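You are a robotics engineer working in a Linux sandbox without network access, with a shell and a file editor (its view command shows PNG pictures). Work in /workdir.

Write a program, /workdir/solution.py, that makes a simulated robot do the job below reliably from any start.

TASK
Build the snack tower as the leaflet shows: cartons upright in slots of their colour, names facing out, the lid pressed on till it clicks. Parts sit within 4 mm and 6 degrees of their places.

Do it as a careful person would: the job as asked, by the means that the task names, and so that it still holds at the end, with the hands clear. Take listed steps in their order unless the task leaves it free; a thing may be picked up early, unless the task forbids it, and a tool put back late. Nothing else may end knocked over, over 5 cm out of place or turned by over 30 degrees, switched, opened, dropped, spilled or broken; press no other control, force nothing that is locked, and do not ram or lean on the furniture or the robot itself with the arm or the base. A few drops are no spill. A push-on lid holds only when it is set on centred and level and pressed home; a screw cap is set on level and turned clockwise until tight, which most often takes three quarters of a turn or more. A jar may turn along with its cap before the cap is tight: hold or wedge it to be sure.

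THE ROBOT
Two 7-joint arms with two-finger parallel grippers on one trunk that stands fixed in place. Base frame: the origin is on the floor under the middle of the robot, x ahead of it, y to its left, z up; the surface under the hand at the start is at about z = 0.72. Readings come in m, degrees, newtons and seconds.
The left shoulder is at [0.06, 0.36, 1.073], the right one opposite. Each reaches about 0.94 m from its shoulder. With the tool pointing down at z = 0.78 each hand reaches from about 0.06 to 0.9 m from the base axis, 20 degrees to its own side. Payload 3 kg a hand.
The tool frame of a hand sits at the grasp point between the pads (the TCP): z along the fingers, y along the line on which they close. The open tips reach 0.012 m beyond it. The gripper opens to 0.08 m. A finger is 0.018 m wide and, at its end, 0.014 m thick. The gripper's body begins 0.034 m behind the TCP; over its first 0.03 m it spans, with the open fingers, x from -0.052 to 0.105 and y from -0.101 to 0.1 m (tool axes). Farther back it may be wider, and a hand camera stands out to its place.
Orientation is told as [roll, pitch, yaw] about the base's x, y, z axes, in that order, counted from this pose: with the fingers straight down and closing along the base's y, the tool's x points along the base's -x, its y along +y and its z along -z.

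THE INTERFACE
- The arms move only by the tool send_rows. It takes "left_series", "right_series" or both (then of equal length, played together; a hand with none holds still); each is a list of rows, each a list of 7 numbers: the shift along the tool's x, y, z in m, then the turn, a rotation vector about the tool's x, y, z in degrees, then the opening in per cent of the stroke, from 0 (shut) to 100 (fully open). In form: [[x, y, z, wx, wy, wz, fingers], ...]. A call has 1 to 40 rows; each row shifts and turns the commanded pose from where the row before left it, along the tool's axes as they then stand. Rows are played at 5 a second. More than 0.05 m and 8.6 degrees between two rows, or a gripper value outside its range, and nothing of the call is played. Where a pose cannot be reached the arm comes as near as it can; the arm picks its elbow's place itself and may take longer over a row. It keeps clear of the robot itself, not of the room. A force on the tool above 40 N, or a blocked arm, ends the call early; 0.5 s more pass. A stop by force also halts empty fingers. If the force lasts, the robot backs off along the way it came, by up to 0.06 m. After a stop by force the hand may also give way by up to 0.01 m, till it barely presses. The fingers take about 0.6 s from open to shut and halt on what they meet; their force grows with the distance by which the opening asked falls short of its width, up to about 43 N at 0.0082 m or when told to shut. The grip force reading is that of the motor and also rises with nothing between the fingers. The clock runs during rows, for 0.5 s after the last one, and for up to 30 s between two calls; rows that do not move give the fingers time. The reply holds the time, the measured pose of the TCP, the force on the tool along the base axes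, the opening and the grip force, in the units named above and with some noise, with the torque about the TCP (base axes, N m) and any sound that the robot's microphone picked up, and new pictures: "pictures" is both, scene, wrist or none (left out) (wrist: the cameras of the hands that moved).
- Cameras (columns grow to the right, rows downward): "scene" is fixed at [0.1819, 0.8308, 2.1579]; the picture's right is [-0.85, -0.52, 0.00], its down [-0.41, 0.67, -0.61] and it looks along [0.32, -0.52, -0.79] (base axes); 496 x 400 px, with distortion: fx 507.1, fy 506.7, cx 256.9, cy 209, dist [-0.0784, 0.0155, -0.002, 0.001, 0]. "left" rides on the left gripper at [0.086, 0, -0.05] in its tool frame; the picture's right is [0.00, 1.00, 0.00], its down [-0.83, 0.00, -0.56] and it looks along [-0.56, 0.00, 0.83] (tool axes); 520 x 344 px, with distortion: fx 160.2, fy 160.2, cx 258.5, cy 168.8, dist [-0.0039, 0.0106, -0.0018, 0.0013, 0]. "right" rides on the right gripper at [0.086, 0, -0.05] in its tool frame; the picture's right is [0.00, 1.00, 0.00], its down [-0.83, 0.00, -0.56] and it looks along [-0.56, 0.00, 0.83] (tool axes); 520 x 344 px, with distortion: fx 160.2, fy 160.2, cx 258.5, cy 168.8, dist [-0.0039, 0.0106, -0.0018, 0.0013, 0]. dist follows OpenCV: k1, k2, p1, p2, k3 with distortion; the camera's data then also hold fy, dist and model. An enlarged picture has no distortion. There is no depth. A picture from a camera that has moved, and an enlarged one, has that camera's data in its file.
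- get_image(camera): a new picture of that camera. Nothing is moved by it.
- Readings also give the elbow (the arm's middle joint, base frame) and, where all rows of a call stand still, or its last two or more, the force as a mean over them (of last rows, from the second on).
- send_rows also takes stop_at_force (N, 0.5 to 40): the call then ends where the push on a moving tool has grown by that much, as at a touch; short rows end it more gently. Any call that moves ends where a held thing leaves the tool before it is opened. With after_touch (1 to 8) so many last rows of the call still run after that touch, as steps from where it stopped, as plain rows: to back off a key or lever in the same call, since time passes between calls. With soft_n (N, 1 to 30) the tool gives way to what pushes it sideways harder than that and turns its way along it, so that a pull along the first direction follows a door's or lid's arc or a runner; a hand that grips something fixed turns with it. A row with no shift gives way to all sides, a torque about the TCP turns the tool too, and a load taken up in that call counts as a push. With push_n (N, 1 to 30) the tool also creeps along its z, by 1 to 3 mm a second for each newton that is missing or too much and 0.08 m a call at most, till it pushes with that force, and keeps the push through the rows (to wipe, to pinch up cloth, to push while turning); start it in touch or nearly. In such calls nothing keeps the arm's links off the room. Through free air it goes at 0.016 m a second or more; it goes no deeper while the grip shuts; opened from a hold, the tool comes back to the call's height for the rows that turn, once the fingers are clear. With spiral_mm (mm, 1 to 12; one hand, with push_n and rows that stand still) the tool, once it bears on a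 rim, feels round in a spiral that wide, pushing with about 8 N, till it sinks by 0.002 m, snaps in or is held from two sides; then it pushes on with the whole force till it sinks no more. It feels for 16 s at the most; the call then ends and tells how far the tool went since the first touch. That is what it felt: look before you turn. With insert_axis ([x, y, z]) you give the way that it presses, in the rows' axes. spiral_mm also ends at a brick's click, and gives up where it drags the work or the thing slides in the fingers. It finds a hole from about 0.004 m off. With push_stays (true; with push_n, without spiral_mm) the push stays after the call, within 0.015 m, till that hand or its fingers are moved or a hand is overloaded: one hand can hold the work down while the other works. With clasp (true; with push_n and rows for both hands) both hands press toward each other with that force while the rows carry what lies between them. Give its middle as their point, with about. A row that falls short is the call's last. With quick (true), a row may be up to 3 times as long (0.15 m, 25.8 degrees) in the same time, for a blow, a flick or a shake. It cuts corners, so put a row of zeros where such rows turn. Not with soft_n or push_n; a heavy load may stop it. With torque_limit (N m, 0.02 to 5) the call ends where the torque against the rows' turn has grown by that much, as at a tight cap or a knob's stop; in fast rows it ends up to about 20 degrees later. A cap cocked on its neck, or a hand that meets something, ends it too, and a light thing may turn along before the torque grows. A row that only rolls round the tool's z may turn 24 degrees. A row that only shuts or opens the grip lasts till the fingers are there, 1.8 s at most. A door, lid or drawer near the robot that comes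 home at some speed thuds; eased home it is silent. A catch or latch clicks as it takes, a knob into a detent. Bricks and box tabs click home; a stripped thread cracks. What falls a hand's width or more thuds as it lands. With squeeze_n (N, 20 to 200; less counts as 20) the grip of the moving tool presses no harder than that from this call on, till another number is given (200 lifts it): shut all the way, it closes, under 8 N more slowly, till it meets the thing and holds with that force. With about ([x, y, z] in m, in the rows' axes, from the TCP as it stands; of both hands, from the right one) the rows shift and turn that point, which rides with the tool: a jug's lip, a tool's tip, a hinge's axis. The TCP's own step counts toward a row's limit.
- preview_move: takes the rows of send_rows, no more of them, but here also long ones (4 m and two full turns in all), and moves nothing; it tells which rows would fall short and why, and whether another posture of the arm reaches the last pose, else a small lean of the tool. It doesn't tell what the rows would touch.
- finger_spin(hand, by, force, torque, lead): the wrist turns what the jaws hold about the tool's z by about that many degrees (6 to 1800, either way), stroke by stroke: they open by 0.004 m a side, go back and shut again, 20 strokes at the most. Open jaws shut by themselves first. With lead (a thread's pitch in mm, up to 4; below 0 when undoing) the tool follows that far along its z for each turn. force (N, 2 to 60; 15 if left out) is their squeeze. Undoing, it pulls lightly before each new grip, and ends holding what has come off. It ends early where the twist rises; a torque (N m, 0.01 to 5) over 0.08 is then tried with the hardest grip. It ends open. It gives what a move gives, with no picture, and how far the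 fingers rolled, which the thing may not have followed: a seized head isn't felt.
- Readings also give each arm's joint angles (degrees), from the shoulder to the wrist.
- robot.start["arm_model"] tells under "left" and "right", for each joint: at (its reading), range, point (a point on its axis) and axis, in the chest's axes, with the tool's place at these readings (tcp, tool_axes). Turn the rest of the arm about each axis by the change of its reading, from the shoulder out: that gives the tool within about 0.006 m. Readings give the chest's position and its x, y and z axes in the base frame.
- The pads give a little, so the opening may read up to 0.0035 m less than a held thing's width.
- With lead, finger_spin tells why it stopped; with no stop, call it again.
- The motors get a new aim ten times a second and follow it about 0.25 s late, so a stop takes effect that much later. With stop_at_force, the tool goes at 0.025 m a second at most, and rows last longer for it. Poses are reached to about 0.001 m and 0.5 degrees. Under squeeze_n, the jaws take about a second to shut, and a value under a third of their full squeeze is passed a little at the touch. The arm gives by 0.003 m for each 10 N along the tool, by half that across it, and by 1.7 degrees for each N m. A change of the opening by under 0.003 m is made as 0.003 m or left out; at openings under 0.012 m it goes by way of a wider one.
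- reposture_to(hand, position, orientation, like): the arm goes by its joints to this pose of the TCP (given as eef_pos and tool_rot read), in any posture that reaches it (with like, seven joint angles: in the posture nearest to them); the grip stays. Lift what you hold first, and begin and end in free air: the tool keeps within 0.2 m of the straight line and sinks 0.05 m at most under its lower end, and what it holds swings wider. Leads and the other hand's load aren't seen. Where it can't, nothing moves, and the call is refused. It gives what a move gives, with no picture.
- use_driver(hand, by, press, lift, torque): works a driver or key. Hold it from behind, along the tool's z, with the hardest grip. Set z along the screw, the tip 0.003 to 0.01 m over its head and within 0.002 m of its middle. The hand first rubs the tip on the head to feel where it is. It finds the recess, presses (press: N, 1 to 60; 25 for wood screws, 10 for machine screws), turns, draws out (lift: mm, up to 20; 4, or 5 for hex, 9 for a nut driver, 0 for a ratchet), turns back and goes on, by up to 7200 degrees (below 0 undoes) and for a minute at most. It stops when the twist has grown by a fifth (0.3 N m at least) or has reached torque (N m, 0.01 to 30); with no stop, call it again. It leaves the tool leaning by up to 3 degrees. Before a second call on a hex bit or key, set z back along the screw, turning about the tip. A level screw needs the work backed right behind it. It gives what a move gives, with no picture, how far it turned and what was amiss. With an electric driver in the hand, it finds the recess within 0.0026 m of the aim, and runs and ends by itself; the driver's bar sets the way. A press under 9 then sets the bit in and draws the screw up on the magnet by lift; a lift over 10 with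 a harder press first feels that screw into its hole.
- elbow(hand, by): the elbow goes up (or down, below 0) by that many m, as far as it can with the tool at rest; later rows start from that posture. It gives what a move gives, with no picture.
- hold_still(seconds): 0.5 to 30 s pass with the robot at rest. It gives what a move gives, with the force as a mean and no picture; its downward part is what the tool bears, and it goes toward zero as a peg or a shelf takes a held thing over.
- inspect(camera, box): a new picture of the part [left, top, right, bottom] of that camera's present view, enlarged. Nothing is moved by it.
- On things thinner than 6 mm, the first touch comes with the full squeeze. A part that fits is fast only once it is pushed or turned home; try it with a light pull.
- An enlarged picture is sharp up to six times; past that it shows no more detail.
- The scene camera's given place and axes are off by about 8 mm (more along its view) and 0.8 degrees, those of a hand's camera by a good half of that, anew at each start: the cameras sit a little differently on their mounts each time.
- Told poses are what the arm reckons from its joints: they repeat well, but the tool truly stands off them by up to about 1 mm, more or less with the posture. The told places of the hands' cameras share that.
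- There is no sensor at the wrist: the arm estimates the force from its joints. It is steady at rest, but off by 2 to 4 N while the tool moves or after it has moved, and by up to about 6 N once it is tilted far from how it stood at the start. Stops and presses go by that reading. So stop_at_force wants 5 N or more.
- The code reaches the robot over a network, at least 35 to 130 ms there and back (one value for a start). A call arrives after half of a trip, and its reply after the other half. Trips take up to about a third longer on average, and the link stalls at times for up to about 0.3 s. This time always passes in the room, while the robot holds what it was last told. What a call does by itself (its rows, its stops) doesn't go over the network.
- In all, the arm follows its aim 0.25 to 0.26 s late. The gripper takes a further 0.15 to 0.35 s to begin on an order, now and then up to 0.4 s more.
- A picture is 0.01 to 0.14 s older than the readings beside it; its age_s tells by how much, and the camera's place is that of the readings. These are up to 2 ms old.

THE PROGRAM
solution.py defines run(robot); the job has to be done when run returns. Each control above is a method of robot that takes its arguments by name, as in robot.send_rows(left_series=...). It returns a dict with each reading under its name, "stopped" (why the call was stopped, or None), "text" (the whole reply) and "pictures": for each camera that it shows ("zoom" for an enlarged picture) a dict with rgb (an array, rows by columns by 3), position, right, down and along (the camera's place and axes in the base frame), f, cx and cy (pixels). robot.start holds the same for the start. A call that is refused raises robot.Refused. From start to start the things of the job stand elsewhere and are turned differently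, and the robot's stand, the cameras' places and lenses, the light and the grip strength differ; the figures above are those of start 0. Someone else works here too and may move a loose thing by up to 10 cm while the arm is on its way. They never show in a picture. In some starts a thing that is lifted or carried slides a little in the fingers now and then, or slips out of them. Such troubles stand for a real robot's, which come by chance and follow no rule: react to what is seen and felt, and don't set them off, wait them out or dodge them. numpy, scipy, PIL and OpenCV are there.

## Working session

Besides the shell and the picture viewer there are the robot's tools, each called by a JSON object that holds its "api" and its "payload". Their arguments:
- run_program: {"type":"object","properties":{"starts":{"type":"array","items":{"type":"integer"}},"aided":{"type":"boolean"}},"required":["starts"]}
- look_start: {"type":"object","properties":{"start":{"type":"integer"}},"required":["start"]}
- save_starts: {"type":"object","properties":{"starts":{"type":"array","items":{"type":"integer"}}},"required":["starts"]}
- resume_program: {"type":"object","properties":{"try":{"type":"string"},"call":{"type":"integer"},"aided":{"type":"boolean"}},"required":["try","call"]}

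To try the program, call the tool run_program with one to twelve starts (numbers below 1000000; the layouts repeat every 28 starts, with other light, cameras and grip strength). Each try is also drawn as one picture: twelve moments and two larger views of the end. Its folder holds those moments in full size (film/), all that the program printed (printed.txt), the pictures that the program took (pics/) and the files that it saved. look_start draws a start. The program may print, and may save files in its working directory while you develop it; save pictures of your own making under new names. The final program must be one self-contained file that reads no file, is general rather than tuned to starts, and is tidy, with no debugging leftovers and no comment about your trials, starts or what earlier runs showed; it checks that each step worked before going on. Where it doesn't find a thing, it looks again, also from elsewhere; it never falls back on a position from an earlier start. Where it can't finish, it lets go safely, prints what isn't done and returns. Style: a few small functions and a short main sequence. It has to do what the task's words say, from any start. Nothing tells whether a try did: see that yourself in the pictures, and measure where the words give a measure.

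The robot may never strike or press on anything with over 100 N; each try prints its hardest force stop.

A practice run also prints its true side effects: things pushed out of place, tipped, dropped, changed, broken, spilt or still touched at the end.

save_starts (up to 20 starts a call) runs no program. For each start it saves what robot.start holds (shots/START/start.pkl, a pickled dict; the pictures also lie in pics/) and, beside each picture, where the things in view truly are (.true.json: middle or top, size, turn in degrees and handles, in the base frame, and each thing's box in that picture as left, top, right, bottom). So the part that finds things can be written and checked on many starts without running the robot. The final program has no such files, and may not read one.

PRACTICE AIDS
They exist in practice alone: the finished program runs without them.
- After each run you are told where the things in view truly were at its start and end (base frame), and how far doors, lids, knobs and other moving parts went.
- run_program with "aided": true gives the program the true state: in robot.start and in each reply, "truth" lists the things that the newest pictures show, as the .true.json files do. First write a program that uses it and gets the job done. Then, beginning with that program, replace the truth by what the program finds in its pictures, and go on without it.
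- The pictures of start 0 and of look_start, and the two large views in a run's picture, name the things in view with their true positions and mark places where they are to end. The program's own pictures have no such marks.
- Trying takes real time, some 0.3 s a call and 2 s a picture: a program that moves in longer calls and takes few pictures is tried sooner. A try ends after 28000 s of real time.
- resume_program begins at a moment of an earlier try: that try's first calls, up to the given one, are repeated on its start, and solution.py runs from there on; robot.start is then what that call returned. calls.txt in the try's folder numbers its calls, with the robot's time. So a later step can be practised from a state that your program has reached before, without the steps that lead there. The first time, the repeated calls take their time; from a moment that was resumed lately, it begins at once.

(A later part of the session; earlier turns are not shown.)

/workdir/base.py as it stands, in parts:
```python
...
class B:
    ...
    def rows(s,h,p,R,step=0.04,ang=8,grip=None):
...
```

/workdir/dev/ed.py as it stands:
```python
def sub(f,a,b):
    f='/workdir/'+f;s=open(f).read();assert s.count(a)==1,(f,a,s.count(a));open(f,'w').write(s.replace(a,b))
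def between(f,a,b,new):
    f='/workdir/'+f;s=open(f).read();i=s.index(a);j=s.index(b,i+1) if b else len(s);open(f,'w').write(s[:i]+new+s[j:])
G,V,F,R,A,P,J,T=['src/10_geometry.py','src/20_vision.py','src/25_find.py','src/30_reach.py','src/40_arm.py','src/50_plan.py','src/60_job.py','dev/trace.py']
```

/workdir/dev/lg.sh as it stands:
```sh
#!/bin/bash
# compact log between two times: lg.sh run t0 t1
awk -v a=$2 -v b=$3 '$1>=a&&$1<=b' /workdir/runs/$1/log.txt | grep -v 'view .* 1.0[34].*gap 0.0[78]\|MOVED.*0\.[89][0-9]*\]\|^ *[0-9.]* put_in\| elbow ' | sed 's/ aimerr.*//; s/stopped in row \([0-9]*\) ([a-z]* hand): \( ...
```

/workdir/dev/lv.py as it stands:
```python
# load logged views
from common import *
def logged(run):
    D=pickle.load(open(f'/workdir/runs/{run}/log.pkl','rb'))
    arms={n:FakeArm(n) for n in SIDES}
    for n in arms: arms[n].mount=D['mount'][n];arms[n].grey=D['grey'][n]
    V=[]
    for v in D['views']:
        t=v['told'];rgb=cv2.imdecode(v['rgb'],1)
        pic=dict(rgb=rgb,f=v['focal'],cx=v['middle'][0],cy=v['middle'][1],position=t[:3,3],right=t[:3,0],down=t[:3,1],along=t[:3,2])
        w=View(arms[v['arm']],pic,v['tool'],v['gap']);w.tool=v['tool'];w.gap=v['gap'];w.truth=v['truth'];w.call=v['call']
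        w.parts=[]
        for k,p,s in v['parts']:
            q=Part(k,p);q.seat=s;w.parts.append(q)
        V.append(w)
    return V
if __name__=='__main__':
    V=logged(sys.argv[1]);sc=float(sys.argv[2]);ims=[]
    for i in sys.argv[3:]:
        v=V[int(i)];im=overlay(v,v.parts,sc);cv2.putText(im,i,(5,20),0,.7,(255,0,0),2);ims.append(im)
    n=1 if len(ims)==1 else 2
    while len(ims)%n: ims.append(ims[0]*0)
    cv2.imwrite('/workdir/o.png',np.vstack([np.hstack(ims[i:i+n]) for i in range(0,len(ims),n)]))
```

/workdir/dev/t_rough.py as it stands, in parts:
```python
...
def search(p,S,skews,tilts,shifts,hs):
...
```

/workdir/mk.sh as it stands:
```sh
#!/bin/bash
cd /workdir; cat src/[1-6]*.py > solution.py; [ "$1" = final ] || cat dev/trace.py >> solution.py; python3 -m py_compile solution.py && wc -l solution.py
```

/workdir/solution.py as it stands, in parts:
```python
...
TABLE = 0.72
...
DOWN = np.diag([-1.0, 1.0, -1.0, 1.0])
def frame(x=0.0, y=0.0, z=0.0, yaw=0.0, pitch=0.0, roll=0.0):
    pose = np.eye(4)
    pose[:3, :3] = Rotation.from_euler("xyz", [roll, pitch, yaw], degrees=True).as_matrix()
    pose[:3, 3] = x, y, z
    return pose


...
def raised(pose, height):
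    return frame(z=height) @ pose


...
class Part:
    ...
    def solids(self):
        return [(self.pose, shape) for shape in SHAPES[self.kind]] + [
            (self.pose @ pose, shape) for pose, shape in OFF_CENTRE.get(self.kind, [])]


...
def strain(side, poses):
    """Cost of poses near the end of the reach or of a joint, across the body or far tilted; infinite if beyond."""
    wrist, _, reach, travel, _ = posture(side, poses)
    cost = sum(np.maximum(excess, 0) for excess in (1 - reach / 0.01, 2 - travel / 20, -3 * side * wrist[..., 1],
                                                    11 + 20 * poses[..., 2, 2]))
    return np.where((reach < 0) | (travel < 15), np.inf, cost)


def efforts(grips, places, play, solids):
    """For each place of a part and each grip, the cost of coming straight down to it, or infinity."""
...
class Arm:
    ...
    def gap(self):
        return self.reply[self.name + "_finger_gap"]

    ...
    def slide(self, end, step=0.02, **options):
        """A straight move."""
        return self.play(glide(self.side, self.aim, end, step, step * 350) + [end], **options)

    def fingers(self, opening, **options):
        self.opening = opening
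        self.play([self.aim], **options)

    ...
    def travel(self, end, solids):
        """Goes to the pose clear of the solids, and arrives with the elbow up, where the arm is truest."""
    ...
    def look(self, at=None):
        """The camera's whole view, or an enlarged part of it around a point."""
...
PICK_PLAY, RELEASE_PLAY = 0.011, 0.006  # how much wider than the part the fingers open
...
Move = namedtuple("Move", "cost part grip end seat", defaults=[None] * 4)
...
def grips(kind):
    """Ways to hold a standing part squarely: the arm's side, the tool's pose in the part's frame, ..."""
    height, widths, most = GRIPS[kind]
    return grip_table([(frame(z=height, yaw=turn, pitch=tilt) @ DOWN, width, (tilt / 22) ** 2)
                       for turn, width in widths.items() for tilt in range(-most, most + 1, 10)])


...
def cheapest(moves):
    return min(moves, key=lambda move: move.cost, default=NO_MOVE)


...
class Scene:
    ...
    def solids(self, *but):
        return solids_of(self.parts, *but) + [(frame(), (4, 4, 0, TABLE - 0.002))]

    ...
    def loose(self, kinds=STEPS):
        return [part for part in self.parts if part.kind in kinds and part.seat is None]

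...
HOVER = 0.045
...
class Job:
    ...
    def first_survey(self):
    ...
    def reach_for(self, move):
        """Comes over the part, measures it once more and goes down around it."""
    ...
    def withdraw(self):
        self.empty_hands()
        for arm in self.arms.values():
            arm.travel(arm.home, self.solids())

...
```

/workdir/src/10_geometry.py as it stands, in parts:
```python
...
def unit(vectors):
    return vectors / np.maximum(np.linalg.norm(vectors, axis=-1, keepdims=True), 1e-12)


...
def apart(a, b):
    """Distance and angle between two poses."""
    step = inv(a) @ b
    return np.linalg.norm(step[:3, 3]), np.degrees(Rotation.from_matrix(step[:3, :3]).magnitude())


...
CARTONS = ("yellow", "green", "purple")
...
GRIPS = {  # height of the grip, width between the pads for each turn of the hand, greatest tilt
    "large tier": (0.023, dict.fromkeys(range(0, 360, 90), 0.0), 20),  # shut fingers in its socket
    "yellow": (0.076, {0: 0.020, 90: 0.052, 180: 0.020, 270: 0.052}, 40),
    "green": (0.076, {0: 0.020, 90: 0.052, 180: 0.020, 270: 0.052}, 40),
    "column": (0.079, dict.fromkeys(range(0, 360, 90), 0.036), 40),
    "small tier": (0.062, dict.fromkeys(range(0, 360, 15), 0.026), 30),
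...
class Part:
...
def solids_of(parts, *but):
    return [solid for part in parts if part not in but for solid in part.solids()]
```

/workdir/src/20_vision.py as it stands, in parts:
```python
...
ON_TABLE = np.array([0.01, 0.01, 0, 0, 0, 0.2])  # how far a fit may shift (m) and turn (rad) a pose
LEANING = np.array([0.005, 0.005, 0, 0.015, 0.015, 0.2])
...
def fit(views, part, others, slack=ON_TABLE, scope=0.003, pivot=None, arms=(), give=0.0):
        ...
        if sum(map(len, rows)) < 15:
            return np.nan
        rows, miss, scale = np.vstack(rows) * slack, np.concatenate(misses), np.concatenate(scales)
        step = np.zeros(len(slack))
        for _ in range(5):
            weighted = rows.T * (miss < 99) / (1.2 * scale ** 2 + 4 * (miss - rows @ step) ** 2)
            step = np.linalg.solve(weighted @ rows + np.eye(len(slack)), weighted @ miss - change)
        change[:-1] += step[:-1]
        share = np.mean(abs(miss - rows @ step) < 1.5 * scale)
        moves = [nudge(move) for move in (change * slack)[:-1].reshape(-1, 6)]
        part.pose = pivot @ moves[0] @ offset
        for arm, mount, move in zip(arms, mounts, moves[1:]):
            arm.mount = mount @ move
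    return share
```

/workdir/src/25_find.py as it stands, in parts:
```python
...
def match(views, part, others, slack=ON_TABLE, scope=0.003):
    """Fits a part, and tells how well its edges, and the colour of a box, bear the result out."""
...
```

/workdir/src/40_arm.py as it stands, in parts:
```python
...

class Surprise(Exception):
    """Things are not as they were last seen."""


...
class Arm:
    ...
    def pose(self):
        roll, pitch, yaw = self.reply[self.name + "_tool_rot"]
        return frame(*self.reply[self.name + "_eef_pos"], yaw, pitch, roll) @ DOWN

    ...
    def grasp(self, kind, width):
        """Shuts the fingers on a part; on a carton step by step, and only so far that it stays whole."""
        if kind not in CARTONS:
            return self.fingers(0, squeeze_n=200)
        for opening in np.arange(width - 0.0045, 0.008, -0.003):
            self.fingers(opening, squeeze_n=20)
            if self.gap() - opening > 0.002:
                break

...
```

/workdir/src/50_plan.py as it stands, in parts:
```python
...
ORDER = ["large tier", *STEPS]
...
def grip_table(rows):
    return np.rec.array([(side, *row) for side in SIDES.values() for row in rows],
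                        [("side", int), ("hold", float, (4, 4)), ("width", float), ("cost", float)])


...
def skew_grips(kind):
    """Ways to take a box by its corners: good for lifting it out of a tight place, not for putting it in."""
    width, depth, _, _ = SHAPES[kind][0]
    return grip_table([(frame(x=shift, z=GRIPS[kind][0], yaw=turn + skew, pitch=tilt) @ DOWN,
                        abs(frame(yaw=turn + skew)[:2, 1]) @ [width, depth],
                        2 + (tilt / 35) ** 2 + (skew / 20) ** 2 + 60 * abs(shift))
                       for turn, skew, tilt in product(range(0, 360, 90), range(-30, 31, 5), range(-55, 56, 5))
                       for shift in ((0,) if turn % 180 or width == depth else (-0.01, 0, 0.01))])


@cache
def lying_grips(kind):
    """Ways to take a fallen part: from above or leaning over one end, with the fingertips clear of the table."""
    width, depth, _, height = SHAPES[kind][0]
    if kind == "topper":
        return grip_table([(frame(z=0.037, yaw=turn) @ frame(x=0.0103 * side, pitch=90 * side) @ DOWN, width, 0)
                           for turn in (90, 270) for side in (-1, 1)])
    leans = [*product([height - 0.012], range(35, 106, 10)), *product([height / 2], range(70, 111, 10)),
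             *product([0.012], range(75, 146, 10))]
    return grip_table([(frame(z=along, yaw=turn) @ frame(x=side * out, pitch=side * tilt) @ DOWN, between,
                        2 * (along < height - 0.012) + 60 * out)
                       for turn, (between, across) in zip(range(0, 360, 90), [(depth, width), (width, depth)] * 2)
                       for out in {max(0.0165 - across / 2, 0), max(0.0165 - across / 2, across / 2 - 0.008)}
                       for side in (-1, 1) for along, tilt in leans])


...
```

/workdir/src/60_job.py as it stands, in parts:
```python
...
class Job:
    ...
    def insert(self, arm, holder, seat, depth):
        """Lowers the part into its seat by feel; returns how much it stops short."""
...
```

View /workdir/o.png

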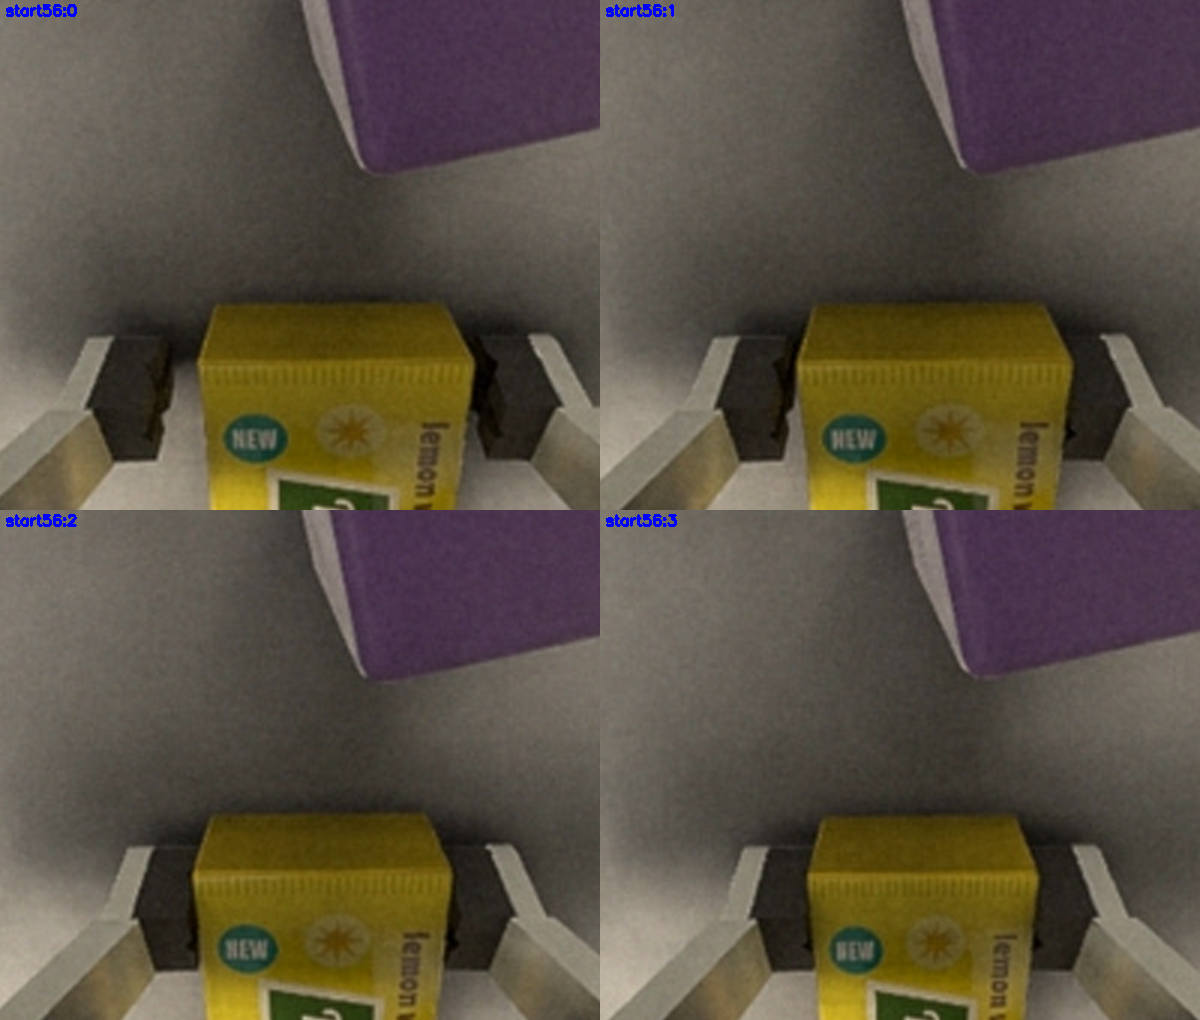

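```bash
cd /workdir && for r in 025_*; do :; done; cd runs; for r in 025_*; do awk '/ take /{k=$3;w=$9;t=$8;f=1} / view /{g=$0;sub(/.* gap /,"",g);sub(/ .*/,"",g)} /fit measure_load/&&f{printf "%s%s:%s\n",substr(k,1,1),$0~/x/?"":w,g;f=0}' $r/log.txt; done | head -3; for r in 025_*; do awk '/ take /{k=$3;w=$10;f=1} / view /{g=$0;sub(/.* gap /,"",g);sub(/ .*/,"",g)} /fit measure_load/&&f{printf "%s%s:%.4f\n",substr(k,1,1),w,g;f=0}' $r/log.txt; done | grep '^[ygp]' | sort | uniq -c | awk '{printf "%s(%s) ",$2,$1}'; cd ..; ./mk.sh >/dev/null && cat >> solution.py <<'E'
def _run(robot):
    job=Job(robot);_T['job']=job;arm=job.arms[1];arm.slide(raised(arm.aim,.15))
    for P,z,tilt,out in((frame(.721,.076,TABLE,60),.076,0,0),(frame(.803,.101,TABLE,75),.076,0,.0065)):
        goal=min((P@frame(z=z,yaw=t)@frame(x=out,pitch=tilt)@DOWN for t in(90,270)),key=lambda g:float(strain(1,g)))
        arm.opening=.063;arm.travel(raised(goal,.06),[(frame(),(4,4,0,.83))]);arm.slide(goal,.005,stop_at_force=8)
        for o in (.053,.050,.047):
            arm.fingers(o,squeeze_n=20);r=arm.reply
            s=robot.hold_still(seconds=1);print(o,arm.gap(),r['left_grasp_force'],r['stopped'],'|',s['left_finger_gap'],s['left_grasp_force'])
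        arm.look();arm.fingers(.063);arm.slide(raised(arm.aim,.06))
E
```

```text
y0:0.0501
y0:0.0499
y10:0.0502
gw20:0.0172(1) gw20:0.0175(1) gw20:0.0179(1) gw20:0.0180(1) gw20:0.0181(2) gw20:0.0182(1) gw20:0.0183(2) gw20:0.0185(2) gw20:0.0186(3) gw20:0.0187(1) gw20:0.0188(1) gw20:0.0189(2) gw20:0.0190(1) gw20:0.0192(11) gw20:0.0193(1) gw20:0.0194(3) gw52:0.0500(1) gw52:0.0501(1) pw16:0.0156(1) pw16:0.0157(4) pw16:0.0158(1) pw16:0.0159(1) pw31:0.0157(1) pw38:0.0371(4) pw38:0.0372(7) pw38:0.0373(4) pw38:0.0374(10) pw38:0.0375(15) pw38:0.0377(3) pw38:0.0378(1) pw40:0.0388(1) pw41:0.0400(1) pw41:0.0403(1) yw20:0.0179(1) yw20:0.0180(2) yw20:0.0183(1) yw20:0.0184(1) yw20:0.0185(1) yw20:0.0186(2) yw20:0.0188(2) yw20:0.0189(1) yw20:0.0192(6) yw20:0.0193(1) yw52:0.0499(2) yw52:0.0500(2) yw52:0.0501(1) yw52:0.0502(3) yw52:0.0503(2) yw52:0.0504(1) yw52:0.0505(2) yw52:0.0506(1) yw52:0.0507(1) 
```

{"api": "resume_program", "payload": {"try": "026_start56", "call": 153}}

```text
start 56: the program ran to its end; ended at 421 s after 23 calls; force stops 0; side effects: st cracker1 broken; st wafer2 broken; picture: runs/028_start56/film.png
truly, at the start (base frame, m): large round tier middle [0.796, -0.07, 0.731], turned -90.0 degrees; yellow wafer carton middle [0.611, -0.099, 0.764], turned -27.0 degrees; green cracker carton middle [0.803, 0.101, 0.764], turned 75.0 degrees; yellow wafer carton middle [0.573, 0.053, 0.764], turned 17.0 degrees; green cracker carton middle [0.697, 0.152, 0.764], turned -85.0 degrees; yellow wafer carton middle [0.58, 0.126, 0.764], turned 138.0 degrees; green cracker carton middle [0.889, 0.108, 0.764], turned 76.0 degrees; gold square column middle [0.624, -0.012, 0.771], turned 75.0 degrees; small round tier middle [0.835, -0.293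, 0.762], turned -76.0 degrees; purple sweet carton middle [0.598, 0.221, 0.755], turned 129.0 degrees; purple sweet carton middle [0.614, -0.374, 0.755], turned -19.0 degrees; purple sweet carton middle [0.57, -0.237, 0.755], turned -124.0 degrees; purple sweet carton middle [0.724, -0.35, 0.755], turned 150.0 degrees; pink thank-you topper middle [0.676, -0.346, 0.78], turned -90.0 degrees; round lid with gold knob middle [0.684, -0.234, 0.738], turned -94.0 degrees; banknote on a skewer middle [0.652, -0.5, 0.849], turned -90.0 degrees
truly, at the end (base frame, m): large round tier middle [0.796, -0.07, 0.731], turned -90.0 degrees; yellow wafer carton middle [0.611, -0.099, 0.764], turned -27.0 degrees; green cracker carton middle [0.803, 0.101, 0.764], turned 75.0 degrees; yellow wafer carton middle [0.647, 0.119, 0.73], turned 26.0 degrees; green cracker carton middle [0.537, -0.149, 0.764], turned -6.0 degrees; yellow wafer carton middle [0.721, 0.075, 0.764], turned 60.0 degrees; green cracker carton middle [0.889, 0.108, 0.764], turned 76.0 degrees; gold square column middle [0.624, -0.012, 0.771], turned 75.0 degrees; small round tier middle [0.835, -0.293, 0.762], turned -76.0 degrees; purple sweet carton middle [0.598, 0.221, 0.755], turned 129.0 degrees; purple sweet carton middle [0.614, -0.374, 0.755], turned -19.0 degrees; purple sweet carton middle [0.57, -0.237, 0.755], turned -124.0 degrees; purple sweet carton middle [0.724, -0.35, 0.755], turned 150.0 degrees; pink thank-you topper middle [0.676, -0.346, 0.78], turned -90.0 degrees; round lid with gold knob middle [0.684, -0.234, 0.738], turned -94.0 degrees; banknote on a skewer middle [0.592, -0.545, 0.849], turned -90.0 degrees
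0.053 0.052 0.9 None | 0.052 0.6
0.05 0.0468 16.5 stopped in row 1 (left hand): the held thing left the tool; the commanded pose is now the measured one | 0.0502 0.1
0.047 0.0476 5.1 None | 0.0476 5.6
0.053 0.053 0.1 None | 0.053 0.0
0.05 0.0502 9.2 None | 0.0499 0.0
0.047 0.0478 3.1 None | 0.0478 2.8
real 41s cpu 0s views 2
```

```bash
cd /workdir/runs; for r in 025_* 026_*; do echo -n "$r: "; awk '/ take /{k=$3;w=$10;f=1;s=$7} / view /{g=$0;sub(/.* gap /,"",g);sub(/ .*/,"",g)} /fit measure_load/&&f{if(k~/^[ygp]/)printf "%s%s%s:%.1f ",substr(k,1,1),substr(w,2),s>0?"L":"R",g*1000;f=0}' $r/log.txt; echo; done; cd ..; dev/lg.sh 026_start56 60 190 150 | grep 'take\|call\|DROP' | cut -c1-150; grep -l broken runs/*/printed.txt runs/*/*.txt 2>/dev/null | head; ls runs/026_start56
```

```text
025_start28: 
025_start30: 
025_start31: 
025_start32: 
025_start33: 
025_start34: 
025_start36: 
025_start37: 
025_start38: 
025_start39: 
025_start40: 
025_start41: 
026_start56: 
026_start59: 
 take green cost 0.0 side 1 tilt 0 w20 (0.6968 0.1522 0.7200 y-84.2 t0.0) -> None (0.6968 0.1522 0.8000 y-84.2 t0.0) call 31
 MOVED call 41 green cracker carton [0.694, 0.183, 0.764] -85.0
 DROPPED green
 empty_hands call 42
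 survey call 42
 stand_up call 62
 take yellow cost 0.1 side -1 tilt 0 w52 (0.5727 0.0531 0.7200 y17.3 t0.0) -> None (0.5727 0.0531 0.8000 y17.3 t0.0) call 62
 !call 70 right None heard: crack F [-0.4, -0.3, 1.1] [0.5724, 0.0534, 0.7969] gap 0.0468
 MOVED call 73 yellow wafer carton [0.559, 0.078, 0.73] 23.0 tilt 90
 DROPPED yellow
 empty_hands call 74
 survey call 74
calls.txt
film
film.png
log.pkl
log.txt
pics
printed.txt
solution.pyawk: cmd. line:1: / take /{k=$3;w=$10;f=1;s=$7} / view /{g=$0;sub(/.* gap /,"",g);sub(/ .*/,"",g)} /fit measure_load/&&f{if(k~/^[ygp]/)printf "%s%s%s:%.1f ",substr(k,1,1),substr(w,2),s>0?"L":"R",g*1000;f=0}
awk: cmd. line:1:                                                                                                                                                                         ^ syntax error
awk: cmd. line:1: / take /{k=$3;w=$10;f=1;s=$7} / view /{g=$0;sub(/.* gap /,"",g);sub(/ .*/,"",g)} /fit measure_load/&&f{if(k~/^[ygp]/)printf "%s%s%s:%.1f ",substr(k,1,1),substr(w,2),s>0?"L":"R",g*1000;f=0}
awk: cmd. line:1:                                                                                                                                                                         ^ syntax error
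awk: cmd. line:1: / take /{k=$3;w=$10;f=1;s=$7} / view /{g=$0;sub(/.* gap /,"",g);sub(/ .*/,"",g)} /fit measure_load/&&f{if(k~/^[ygp]/)printf "%s%s%s:%.1f ",substr(k,1,1),substr(w,2),s>0?"L":"R",g*1000;f=0}
awk: cmd. line:1:                                                                                                                                                                         ^ syntax error
awk: cmd. line:1: / take /{k=$3;w=$10;f=1;s=$7} / view /{g=$0;sub(/.* gap /,"",g);sub(/ .*/,"",g)} /fit measure_load/&&f{if(k~/^[ygp]/)printf "%s%s%s:%.1f ",substr(k,1,1),substr(w,2),s>0?"L":"R",g*1000;f=0}
awk: cmd. line:1:                                                                                                                                                                         ^ syntax error
awk: cmd. line:1: / take /{k=$3;w=$10;f=1;s=$7} / view /{g=$0;sub(/.* gap /,"",g);sub(/ .*/,"",g)} /fit measure_load/&&f{if(k~/^[ygp]/)printf "%s%s%s:%.1f ",substr(k,1,1),substr(w,2),s>0?"L":"R",g*1000;f=0}
awk: cmd. line:1:                                                                                                                                                                         ^ syntax error
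awk: cmd. line:1: / take /{k=$3;w=$10;f=1;s=$7} / view /{g=$0;sub(/.* gap /,"",g);sub(/ .*/,"",g)} /fit measure_load/&&f{if(k~/^[ygp]/)printf "%s%s%s:%.1f ",substr(k,1,1),substr(w,2),s>0?"L":"R",g*1000;f=0}
awk: cmd. line:1:                                                                                                                                                                         ^ syntax error
awk: cmd. line:1: / take /{k=$3;w=$10;f=1;s=$7} / view /{g=$0;sub(/.* gap /,"",g);sub(/ .*/,"",g)} /fit measure_load/&&f{if(k~/^[ygp]/)printf "%s%s%s:%.1f ",substr(k,1,1),substr(w,2),s>0?"L":"R",g*1000;f=0}
awk: cmd. line:1:                                                                                                                                                                         ^ syntax error
awk: cmd. line:1: / take /{k=$3;w=$10;f=1;s=$7} / view /{g=$0;sub(/.* gap /,"",g);sub(/ .*/,"",g)} /fit measure_load/&&f{if(k~/^[ygp]/)printf "%s%s%s:%.1f ",substr(k,1,1),substr(w,2),s>0?"L":"R",g*1000;f=0}
awk: cmd. line:1:                                                                                                                                                                         ^ syntax error
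awk: cmd. line:1: / take /{k=$3;w=$10;f=1;s=$7} / view /{g=$0;sub(/.* gap /,"",g);sub(/ .*/,"",g)} /fit measure_load/&&f{if(k~/^[ygp]/)printf "%s%s%s:%.1f ",substr(k,1,1),substr(w,2),s>0?"L":"R",g*1000;f=0}
awk: cmd. line:1:                                                                                                                                                                         ^ syntax error
awk: cmd. line:1: / take /{k=$3;w=$10;f=1;s=$7} / view /{g=$0;sub(/.* gap /,"",g);sub(/ .*/,"",g)} /fit measure_load/&&f{if(k~/^[ygp]/)printf "%s%s%s:%.1f ",substr(k,1,1),substr(w,2),s>0?"L":"R",g*1000;f=0}
awk: cmd. line:1:                                                                                                                                                                         ^ syntax error
awk: cmd. line:1: / take /{k=$3;w=$10;f=1;s=$7} / view /{g=$0;sub(/.* gap /,"",g);sub(/ .*/,"",g)} /fit measure_load/&&f{if(k~/^[ygp]/)printf "%s%s%s:%.1f ",substr(k,1,1),substr(w,2),s>0?"L":"R",g*1000;f=0}
awk: cmd. line:1:                                                                                                                                                                         ^ syntax error
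awk: cmd. line:1: / take /{k=$3;w=$10;f=1;s=$7} / view /{g=$0;sub(/.* gap /,"",g);sub(/ .*/,"",g)} /fit measure_load/&&f{if(k~/^[ygp]/)printf "%s%s%s:%.1f ",substr(k,1,1),substr(w,2),s>0?"L":"R",g*1000;f=0}
awk: cmd. line:1:                                                                                                                                                                         ^ syntax error
awk: cmd. line:1: / take /{k=$3;w=$10;f=1;s=$7} / view /{g=$0;sub(/.* gap /,"",g);sub(/ .*/,"",g)} /fit measure_load/&&f{if(k~/^[ygp]/)printf "%s%s%s:%.1f ",substr(k,1,1),substr(w,2),s>0?"L":"R",g*1000;f=0}
awk: cmd. line:1:                                                                                                                                                                         ^ syntax error
awk: cmd. line:1: / take /{k=$3;w=$10;f=1;s=$7} / view /{g=$0;sub(/.* gap /,"",g);sub(/ .*/,"",g)} /fit measure_load/&&f{if(k~/^[ygp]/)printf "%s%s%s:%.1f ",substr(k,1,1),substr(w,2),s>0?"L":"R",g*1000;f=0}
awk: cmd. line:1:                                                                                                                                                                         ^ syntax error
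```

```bash
cd /workdir; cat > dev/gaps.py <<'E'
import sys,re,glob
for r in sys.argv[1:]:
    o=[];k=None
    for l in open(f'{r}/log.txt'):
        w=l.split()
        if w[1:2]==['take']: k=(w[2],w[9] if len(w)>9 else '',w[6])
        if ' view ' in l: g=float(re.search(r'gap ([0-9.]+)',l)[1])
        if 'crack' in l.split('heard')[-1][:12] and 'heard' in l: o.append('CRACK')
        if 'fit measure_load' in l and k:
            if k[0][0] in 'ygp': o.append('%s%s%s:%.1f'%(k[0][0],k[1][1:],'L' if k[2]=='1' else 'R',g*1000))
            k=None
    print(r.split('/')[-1],*o)
E
python3 dev/gaps.py runs/025_* runs/026_* runs/021_*; sed -n 66,73p runs/026_start56/calls.txt
```

```text
025_start28 y52R:50.1 y52L:49.9 y52R:50.2 g20L:18.6 g20L:18.9 g52L:50.1 g20R:18.6 p38R:37.4 p38R:37.4 p38R:37.3 p16R:15.7 p38R:37.4
025_start30 y20L:18.5 y20L:19.3 y52L:50.4 g20R:18.8 g20L:18.5 g20L:19.3 p38L:37.5 p38L:37.5 p38R:37.2 p31L:15.7 p38L:37.2
025_start31 y20R:18.9 y20L:18.8 y52R:50.0 g20R:18.1 g20R:18.1 g52L:50.0 g20R:18.3 p38R:37.2 p38R:37.2 p38R:37.4 p16R:15.7 p38R:37.2
025_start32
025_start33 y20L:18.0 y52R:50.2 y20R:18.0 g20L:18.0 g20R:18.2 g20R:18.5 p38R:37.4 p38L:37.2 p16L:15.6 p38R:37.2 p41R:40.3 p38R:37.4
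025_start34 y20L:19.2 y20R:19.2 y52R:50.2 g20L:19.2 g20R:18.6 g20R:19.2 p38R:37.5 p38L:37.5 p38R:37.5 p38R:37.5
025_start36 y20L:18.8 y20R:18.4 y52R:50.0 g20R:19.0 g20R:18.7 g20L:18.3 p38R:37.3 p38R:37.3 p16R:15.7 p38R:37.8 p40R:38.8 p38R:37.3
025_start37 y20L:19.2 y20R:18.6 y20L:18.6 g20L:19.2 g20R:19.2 g20L:18.9 p38R:37.5 p38L:37.5 p38R:37.5 p41R:40.0 p38L:37.5
025_start38 y20L:19.2 y20R:19.2 y52R:50.7 g20L:19.2 g20L:19.2 g20L:19.2 g20R:19.2 p38L:37.7 p38L:37.7 p38R:37.7 p16R:15.9 p38R:37.4
025_start39 y52R:50.3 y52L:50.3 y20L:19.2 g20L:19.2 g20L:19.2 g20L:19.2 p38L:37.4 p38L:37.4 p38R:37.4 p16L:15.7 p38R:37.5
025_start40 y20R:17.9 y52L:49.9 y20L:18.3 g20R:17.5 g20L:17.2 g20L:17.9 p38R:37.1 p38L:37.1 p38L:37.1 p38L:37.1
025_start41 y52L:50.5 y52L:50.6 y52R:50.5 g20R:19.4 g20R:19.4 g20L:19.4 p38R:37.5 p38R:37.5 p38R:37.5 p16L:15.8 p38R:37.5
026_start56 CRACK y20L:18.2 g20L:17.9 y52L:46.8 y52L:43.7 p16L:15.6 p16L:15.6 g20R:18.2 CRACK y52R:43.7 y52L:43.7
026_start59 y52L:49.9 y52L:50.2
021_start29 y20L:19.2 y20L:18.9 y20L:18.9 y52L:50.1 g20L:19.2 g20L:18.7 g20R:19.0 p38R:37.3 p38L:37.3 p40R:39.0
021_start35 y52L:49.9 y20R:18.7 y52R:49.9 g20L:18.5 g20R:18.7 g20R:17.9 p38R:37.2 p38L:37.2 p38R:37.4 p38L:37.4
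66 148.6 s inspect
67 149.8 s send_rows
68 152.6 s send_rows
69 155.0 s send_rows
70 156.5 s send_rows
71 158.1 s send_rows
72 159.7 s send_rows
73 160.9 s send_rows
```

```bash
cd /workdir && cat > dev/grip_test.py <<'E'
def _run(robot):
    job=Job(robot);job.first_survey();sc=job.scene;done=[]
    for kinds,wide,short,opt in PLAN:
        ms=[]
        for p in sc.loose(kinds):
            if p not in done:
                g=grips(p.kind);g=g[(g.width>.03)==wide];c=efforts(g,[p.pose],PICK_PLAY,sc.solids(p))[0];ms.append(Move(c.min(),p,g[c.argmin()],p.pose))
        m=cheapest(ms)
        if m.cost==np.inf: print('none');continue
        done.append(m.part);arm=job.reach_for(m);s='%s w%.0f'%(m.part.kind,m.grip.width*1000);n=arm.name
        for d in short:
            arm.fingers(m.grip.width-d/1000,**opt);r=arm.reply;s+='\n   -%.1f:'%d
            for i in range(4):
                s+=' %.1f/%.1f%s%s'%(r[n+'_finger_gap']*1000,r[n+'_grasp_force'],'!' if r['stopped'] else '',r.get('heard') or '');r=robot.hold_still(seconds=[.5,1,4,.5][i])
        print(s);arm.fingers(m.grip.width+PICK_PLAY);arm.slide(raised(arm.aim,HOVER))
    job.withdraw()
S=dict(squeeze_n=20);YG=('yellow','green')
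PLAN=[(YG,True,[4.5],S),(YG,True,[3],S),(YG,True,[2],S),(YG,False,[4.5],S),(YG,False,[2.5],S),(YG,False,[1.5],S),(['purple'],True,[4.5],S),(['purple'],True,[2],S),(['purple'],False,[4.5],S),(['purple'],False,[2],S)]
E
./mk.sh && cat dev/grip_test.py >> solution.py
```

```text
1490 solution.py
```

{"api": "run_program", "payload": {"starts": [56], "aided": true}}

```text
start 56: the program ran to its end; ended at 318 s after 137 calls; force stops 0; side effects: none; picture: runs/029_start56/film.png
truly, at the start (base frame, m): large round tier middle [0.796, -0.07, 0.731], turned -90.0 degrees; yellow wafer carton middle [0.611, -0.099, 0.764], turned -27.0 degrees; green cracker carton middle [0.803, 0.101, 0.764], turned 75.0 degrees; yellow wafer carton middle [0.573, 0.053, 0.764], turned 17.0 degrees; green cracker carton middle [0.697, 0.152, 0.764], turned -85.0 degrees; yellow wafer carton middle [0.58, 0.126, 0.764], turned 138.0 degrees; green cracker carton middle [0.889, 0.108, 0.764], turned 76.0 degrees; gold square column middle [0.624, -0.012, 0.771], turned 75.0 degrees; small round tier middle [0.835, -0.293, 0.762], turned -76.0 degrees; purple sweet carton middle [0.598, 0.221, 0.755], turned 129.0 degrees; purple sweet carton middle [0.614, -0.374, 0.755], turned -19.0 degrees; purple sweet carton middle [0.57, -0.237, 0.755], turned -124.0 degrees; purple sweet carton middle [0.724, -0.35, 0.755], turned 150.0 degrees; pink thank-you topper middle [0.676, -0.346, 0.78], turned -90.0 degrees; round lid with gold knob middle [0.684, -0.234, 0.738], turned -94.0 degrees; banknote on a skewer middle [0.652, -0.5, 0.849], turned -90.0 degrees
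truly, at the end (base frame, m): large round tier middle [0.796, -0.07, 0.731], turned -90.0 degrees; yellow wafer carton middle [0.61, -0.099, 0.764], turned -27.0 degrees; green cracker carton middle [0.802, 0.101, 0.764], turned 74.0 degrees; yellow wafer carton middle [0.573, 0.053, 0.764], turned 17.0 degrees; green cracker carton middle [0.697, 0.152, 0.764], turned -85.0 degrees; yellow wafer carton middle [0.58, 0.126, 0.764], turned 138.0 degrees; green cracker carton middle [0.889, 0.108, 0.764], turned 76.0 degrees; gold square column middle [0.624, -0.012, 0.771], turned 75.0 degrees; small round tier middle [0.835, -0.293, 0.762], turned -76.0 degrees; purple sweet carton middle [0.598, 0.221, 0.755], turned 129.0 degrees; purple sweet carton middle [0.614, -0.374, 0.755], turned -19.0 degrees; purple sweet carton middle [0.57, -0.236, 0.755], turned -124.0 degrees; purple sweet carton middle [0.724, -0.35, 0.755], turned 150.0 degrees; pink thank-you topper middle [0.676, -0.346, 0.78], turned -90.0 degrees; round lid with gold knob middle [0.684, -0.234, 0.738], turned -94.0 degrees; banknote on a skewer middle [0.592, -0.545, 0.849], turned -90.0 degrees
green w52
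   -4.5: 49.4/7.8 49.4/7.9 49.4/8.0 49.4/7.4
green w52
   -3.0: 50.4/6.3 50.4/7.1 50.4/7.4 50.4/6.5
yellow w52
   -2.0: 51.0/3.4 51.0/3.6 51.0/3.8 51.0/3.8
yellow w20
   -4.5: 18.2/15.2 18.2/15.4 18.2/14.9 18.2/14.8
yellow w20
   -2.5: 19.2/9.0 19.2/9.3 19.2/9.6 19.2/9.1
none
purple w38
   -4.5: 37.2/16.4 37.2/16.5 37.2/17.1 37.2/16.5
purple w38
   -2.0: 37.7/8.8 37.7/8.3 37.7/8.9 37.7/8.9
purple w16
   -4.5: 15.6/20.5 15.6/19.9 15.6/20.3 15.6/20.0
purple w16
   -2.0: 15.9/6.6 15.9/7.6 15.9/7.1 15.9/7.5
real 284s cpu 16s views 23
```

```bash
cd /workdir && export OMP_NUM_THREADS=1 && python3 - <<'E'
import sys;sys.path.insert(0,'dev')
from ed import *
sub(A,'''            if self.gap() - opening > 0.002:
                break''','''            if self.gap() - opening > 0.002 or width > FRAIL:
                break''')
sub(A,'''class Surprise(''','''FRAIL = 0.045  # across this much a carton cracks at a second squeeze


class Surprise(''')
sub(A,'''moving


FRAIL''','''moving

FRAIL''')
between(P,'''    return grip_table([(frame(x=shift''','@cache\ndef lying','''    rows = [(frame(x=shift, z=GRIPS[kind][0], yaw=turn + skew, pitch=tilt) @ DOWN,
             abs(frame(yaw=turn + skew)[:2, 1]) @ [width, depth], 2 + (tilt / 35) ** 2 + (skew / 20) ** 2 + 60 * abs(shift))
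            for turn, skew, tilt in product(range(0, 360, 90), range(-30, 31, 5), range(-55, 56, 5))
            for shift in ((0,) if turn % 180 or width == depth else (-0.01, 0, 0.01))]
    return grip_table([row for row in rows if kind not in CARTONS or row[1] < FRAIL or np.isclose(row[1], width)])


''')
sub(V,'''        share = np.mean(abs(miss - rows @ step) < 1.5 * scale)
''','''        found, pulls = abs(miss - rows @ step) < 1.5 * scale, unit(rows[:, :2] + 1e-9)
        share = found.mean()
        global WEAK; WEAK = np.linalg.eigvals(np.linalg.solve(pulls.T @ pulls + 1e-6 * np.eye(2), pulls.T * found @ pulls)).real.min()
''')
E
cd dev; cat > t_weak.py <<'E'
from lv import *
import common
R={}
for run in sys.argv[1:]:
    V=logged(run);sets=[('survey',V[:8],V[14].parts if V[14].parts else V[16].parts,None)]
    for n,v in enumerate(V):
        if v.parts and v.tool[2,3]<.9:
            p=min([p for p in v.parts if p.kind in ORDER[1:]],key=lambda p:np.linalg.norm(p.pose[:2,3]-v.tool[:2,3]))
            if np.linalg.norm(p.pose[:2,3]-v.tool[:2,3])<.015 and p.seat is None and p.pose[2,3]<TABLE+.008: sets.append(('hover',[v],v.parts,[p]))
    for tag,W,parts,only in sets:
        for p in only or [p for p in parts if p.kind in ORDER]:
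            for d in (0,.012,.02,.03) if p.kind in CARTONS else (0,):
                q=Part(p.kind,p.pose@frame(x=d));s=match(W,q,solids_of(parts,p),LEANING if p.kind=='topper' else ON_TABLE)
                if d and apart(q.pose,p.pose)[0]<.004: continue
                R.setdefault((tag,'carton' if p.kind in CARTONS else p.kind,d),[]).append((s,common.WEAK))
for k in sorted(R):
    a=np.array(R[k]);a=a[np.isfinite(a[:,0])];pc=[0,2,10,50] if not k[2] else [50,90,98,100]
    print(k,len(a),'share',np.percentile(a[:,0],pc).round(2),'weak',np.percentile(a[:,1],pc).round(2),'cap',np.percentile(np.minimum(a[:,0],a[:,1]+.15),pc).round(2))
E
python3 t_weak.py 025_start28 025_start30 025_start31 025_start33 025_start34 025_start36 025_start37 025_start39 025_start40 025_start41
```

```text
('hover', 'carton', 0) 124 share [0.53 0.66 0.78 0.92] weak [0.42 0.49 0.65 0.83] cap [0.53 0.61 0.76 0.91]
('hover', 'carton', 0.012) 104 share [0.6  0.8  0.88 0.89] weak [0.39 0.6  0.7  0.75] cap [0.53 0.73 0.79 0.81]
('hover', 'carton', 0.02) 122 share [0.52 0.71 0.82 0.88] weak [0.4  0.57 0.71 0.81] cap [0.49 0.69 0.8  0.84]
('hover', 'carton', 0.03) 125 share [0.42 0.59 0.66 0.84] weak [0.36 0.51 0.62 0.75] cap [0.41 0.57 0.66 0.84]
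('hover', 'column', 0) 12 share [0.76 0.76 0.77 0.79] weak [0.68 0.69 0.7  0.74] cap [0.76 0.76 0.77 0.79]
('hover', 'lid', 0) 11 share [0.96 0.96 0.97 0.99] weak [0.92 0.93 0.96 0.98] cap [0.96 0.96 0.97 0.99]
('hover', 'small tier', 0) 10 share [0.91 0.92 0.94 0.96] weak [0.9  0.9  0.92 0.94] cap [0.91 0.92 0.94 0.96]
('hover', 'topper', 0) 8 share [0.73 0.75 0.8  0.84] weak [0.26 0.29 0.39 0.83] cap [0.41 0.44 0.54 0.84]
('survey', 'carton', 0) 100 share [0.85 0.86 0.88 0.93] weak [0.82 0.83 0.85 0.91] cap [0.85 0.86 0.88 0.93]
('survey', 'carton', 0.012) 100 share [0.64 0.7  0.74 0.75] weak [0.44 0.53 0.56 0.65] cap [0.58 0.67 0.7  0.71]
('survey', 'carton', 0.02) 100 share [0.58 0.64 0.7  0.72] weak [0.43 0.53 0.6  0.66] cap [0.57 0.64 0.68 0.72]
('survey', 'carton', 0.03) 100 share [0.52 0.6  0.65 0.7 ] weak [0.43 0.54 0.58 0.63] cap [0.52 0.6  0.65 0.68]
('survey', 'column', 0) 10 share [0.85 0.85 0.86 0.89] weak [0.84 0.84 0.85 0.87] cap [0.85 0.85 0.86 0.89]
('survey', 'large tier', 0) 10 share [0.78 0.78 0.79 0.84] weak [0.77 0.77 0.78 0.84] cap [0.78 0.78 0.79 0.84]
('survey', 'lid', 0) 10 share [0.95 0.95 0.95 0.97] weak [0.94 0.94 0.94 0.96] cap [0.95 0.95 0.95 0.97]
('survey', 'small tier', 0) 10 share [0.75 0.76 0.79 0.84] weak [0.73 0.74 0.77 0.83] cap [0.75 0.76 0.79 0.84]
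('survey', 'topper', 0) 10 share [0.93 0.93 0.94 0.97] weak [0.92 0.92 0.93 0.96] cap [0.93 0.93 0.94 0.97]
```

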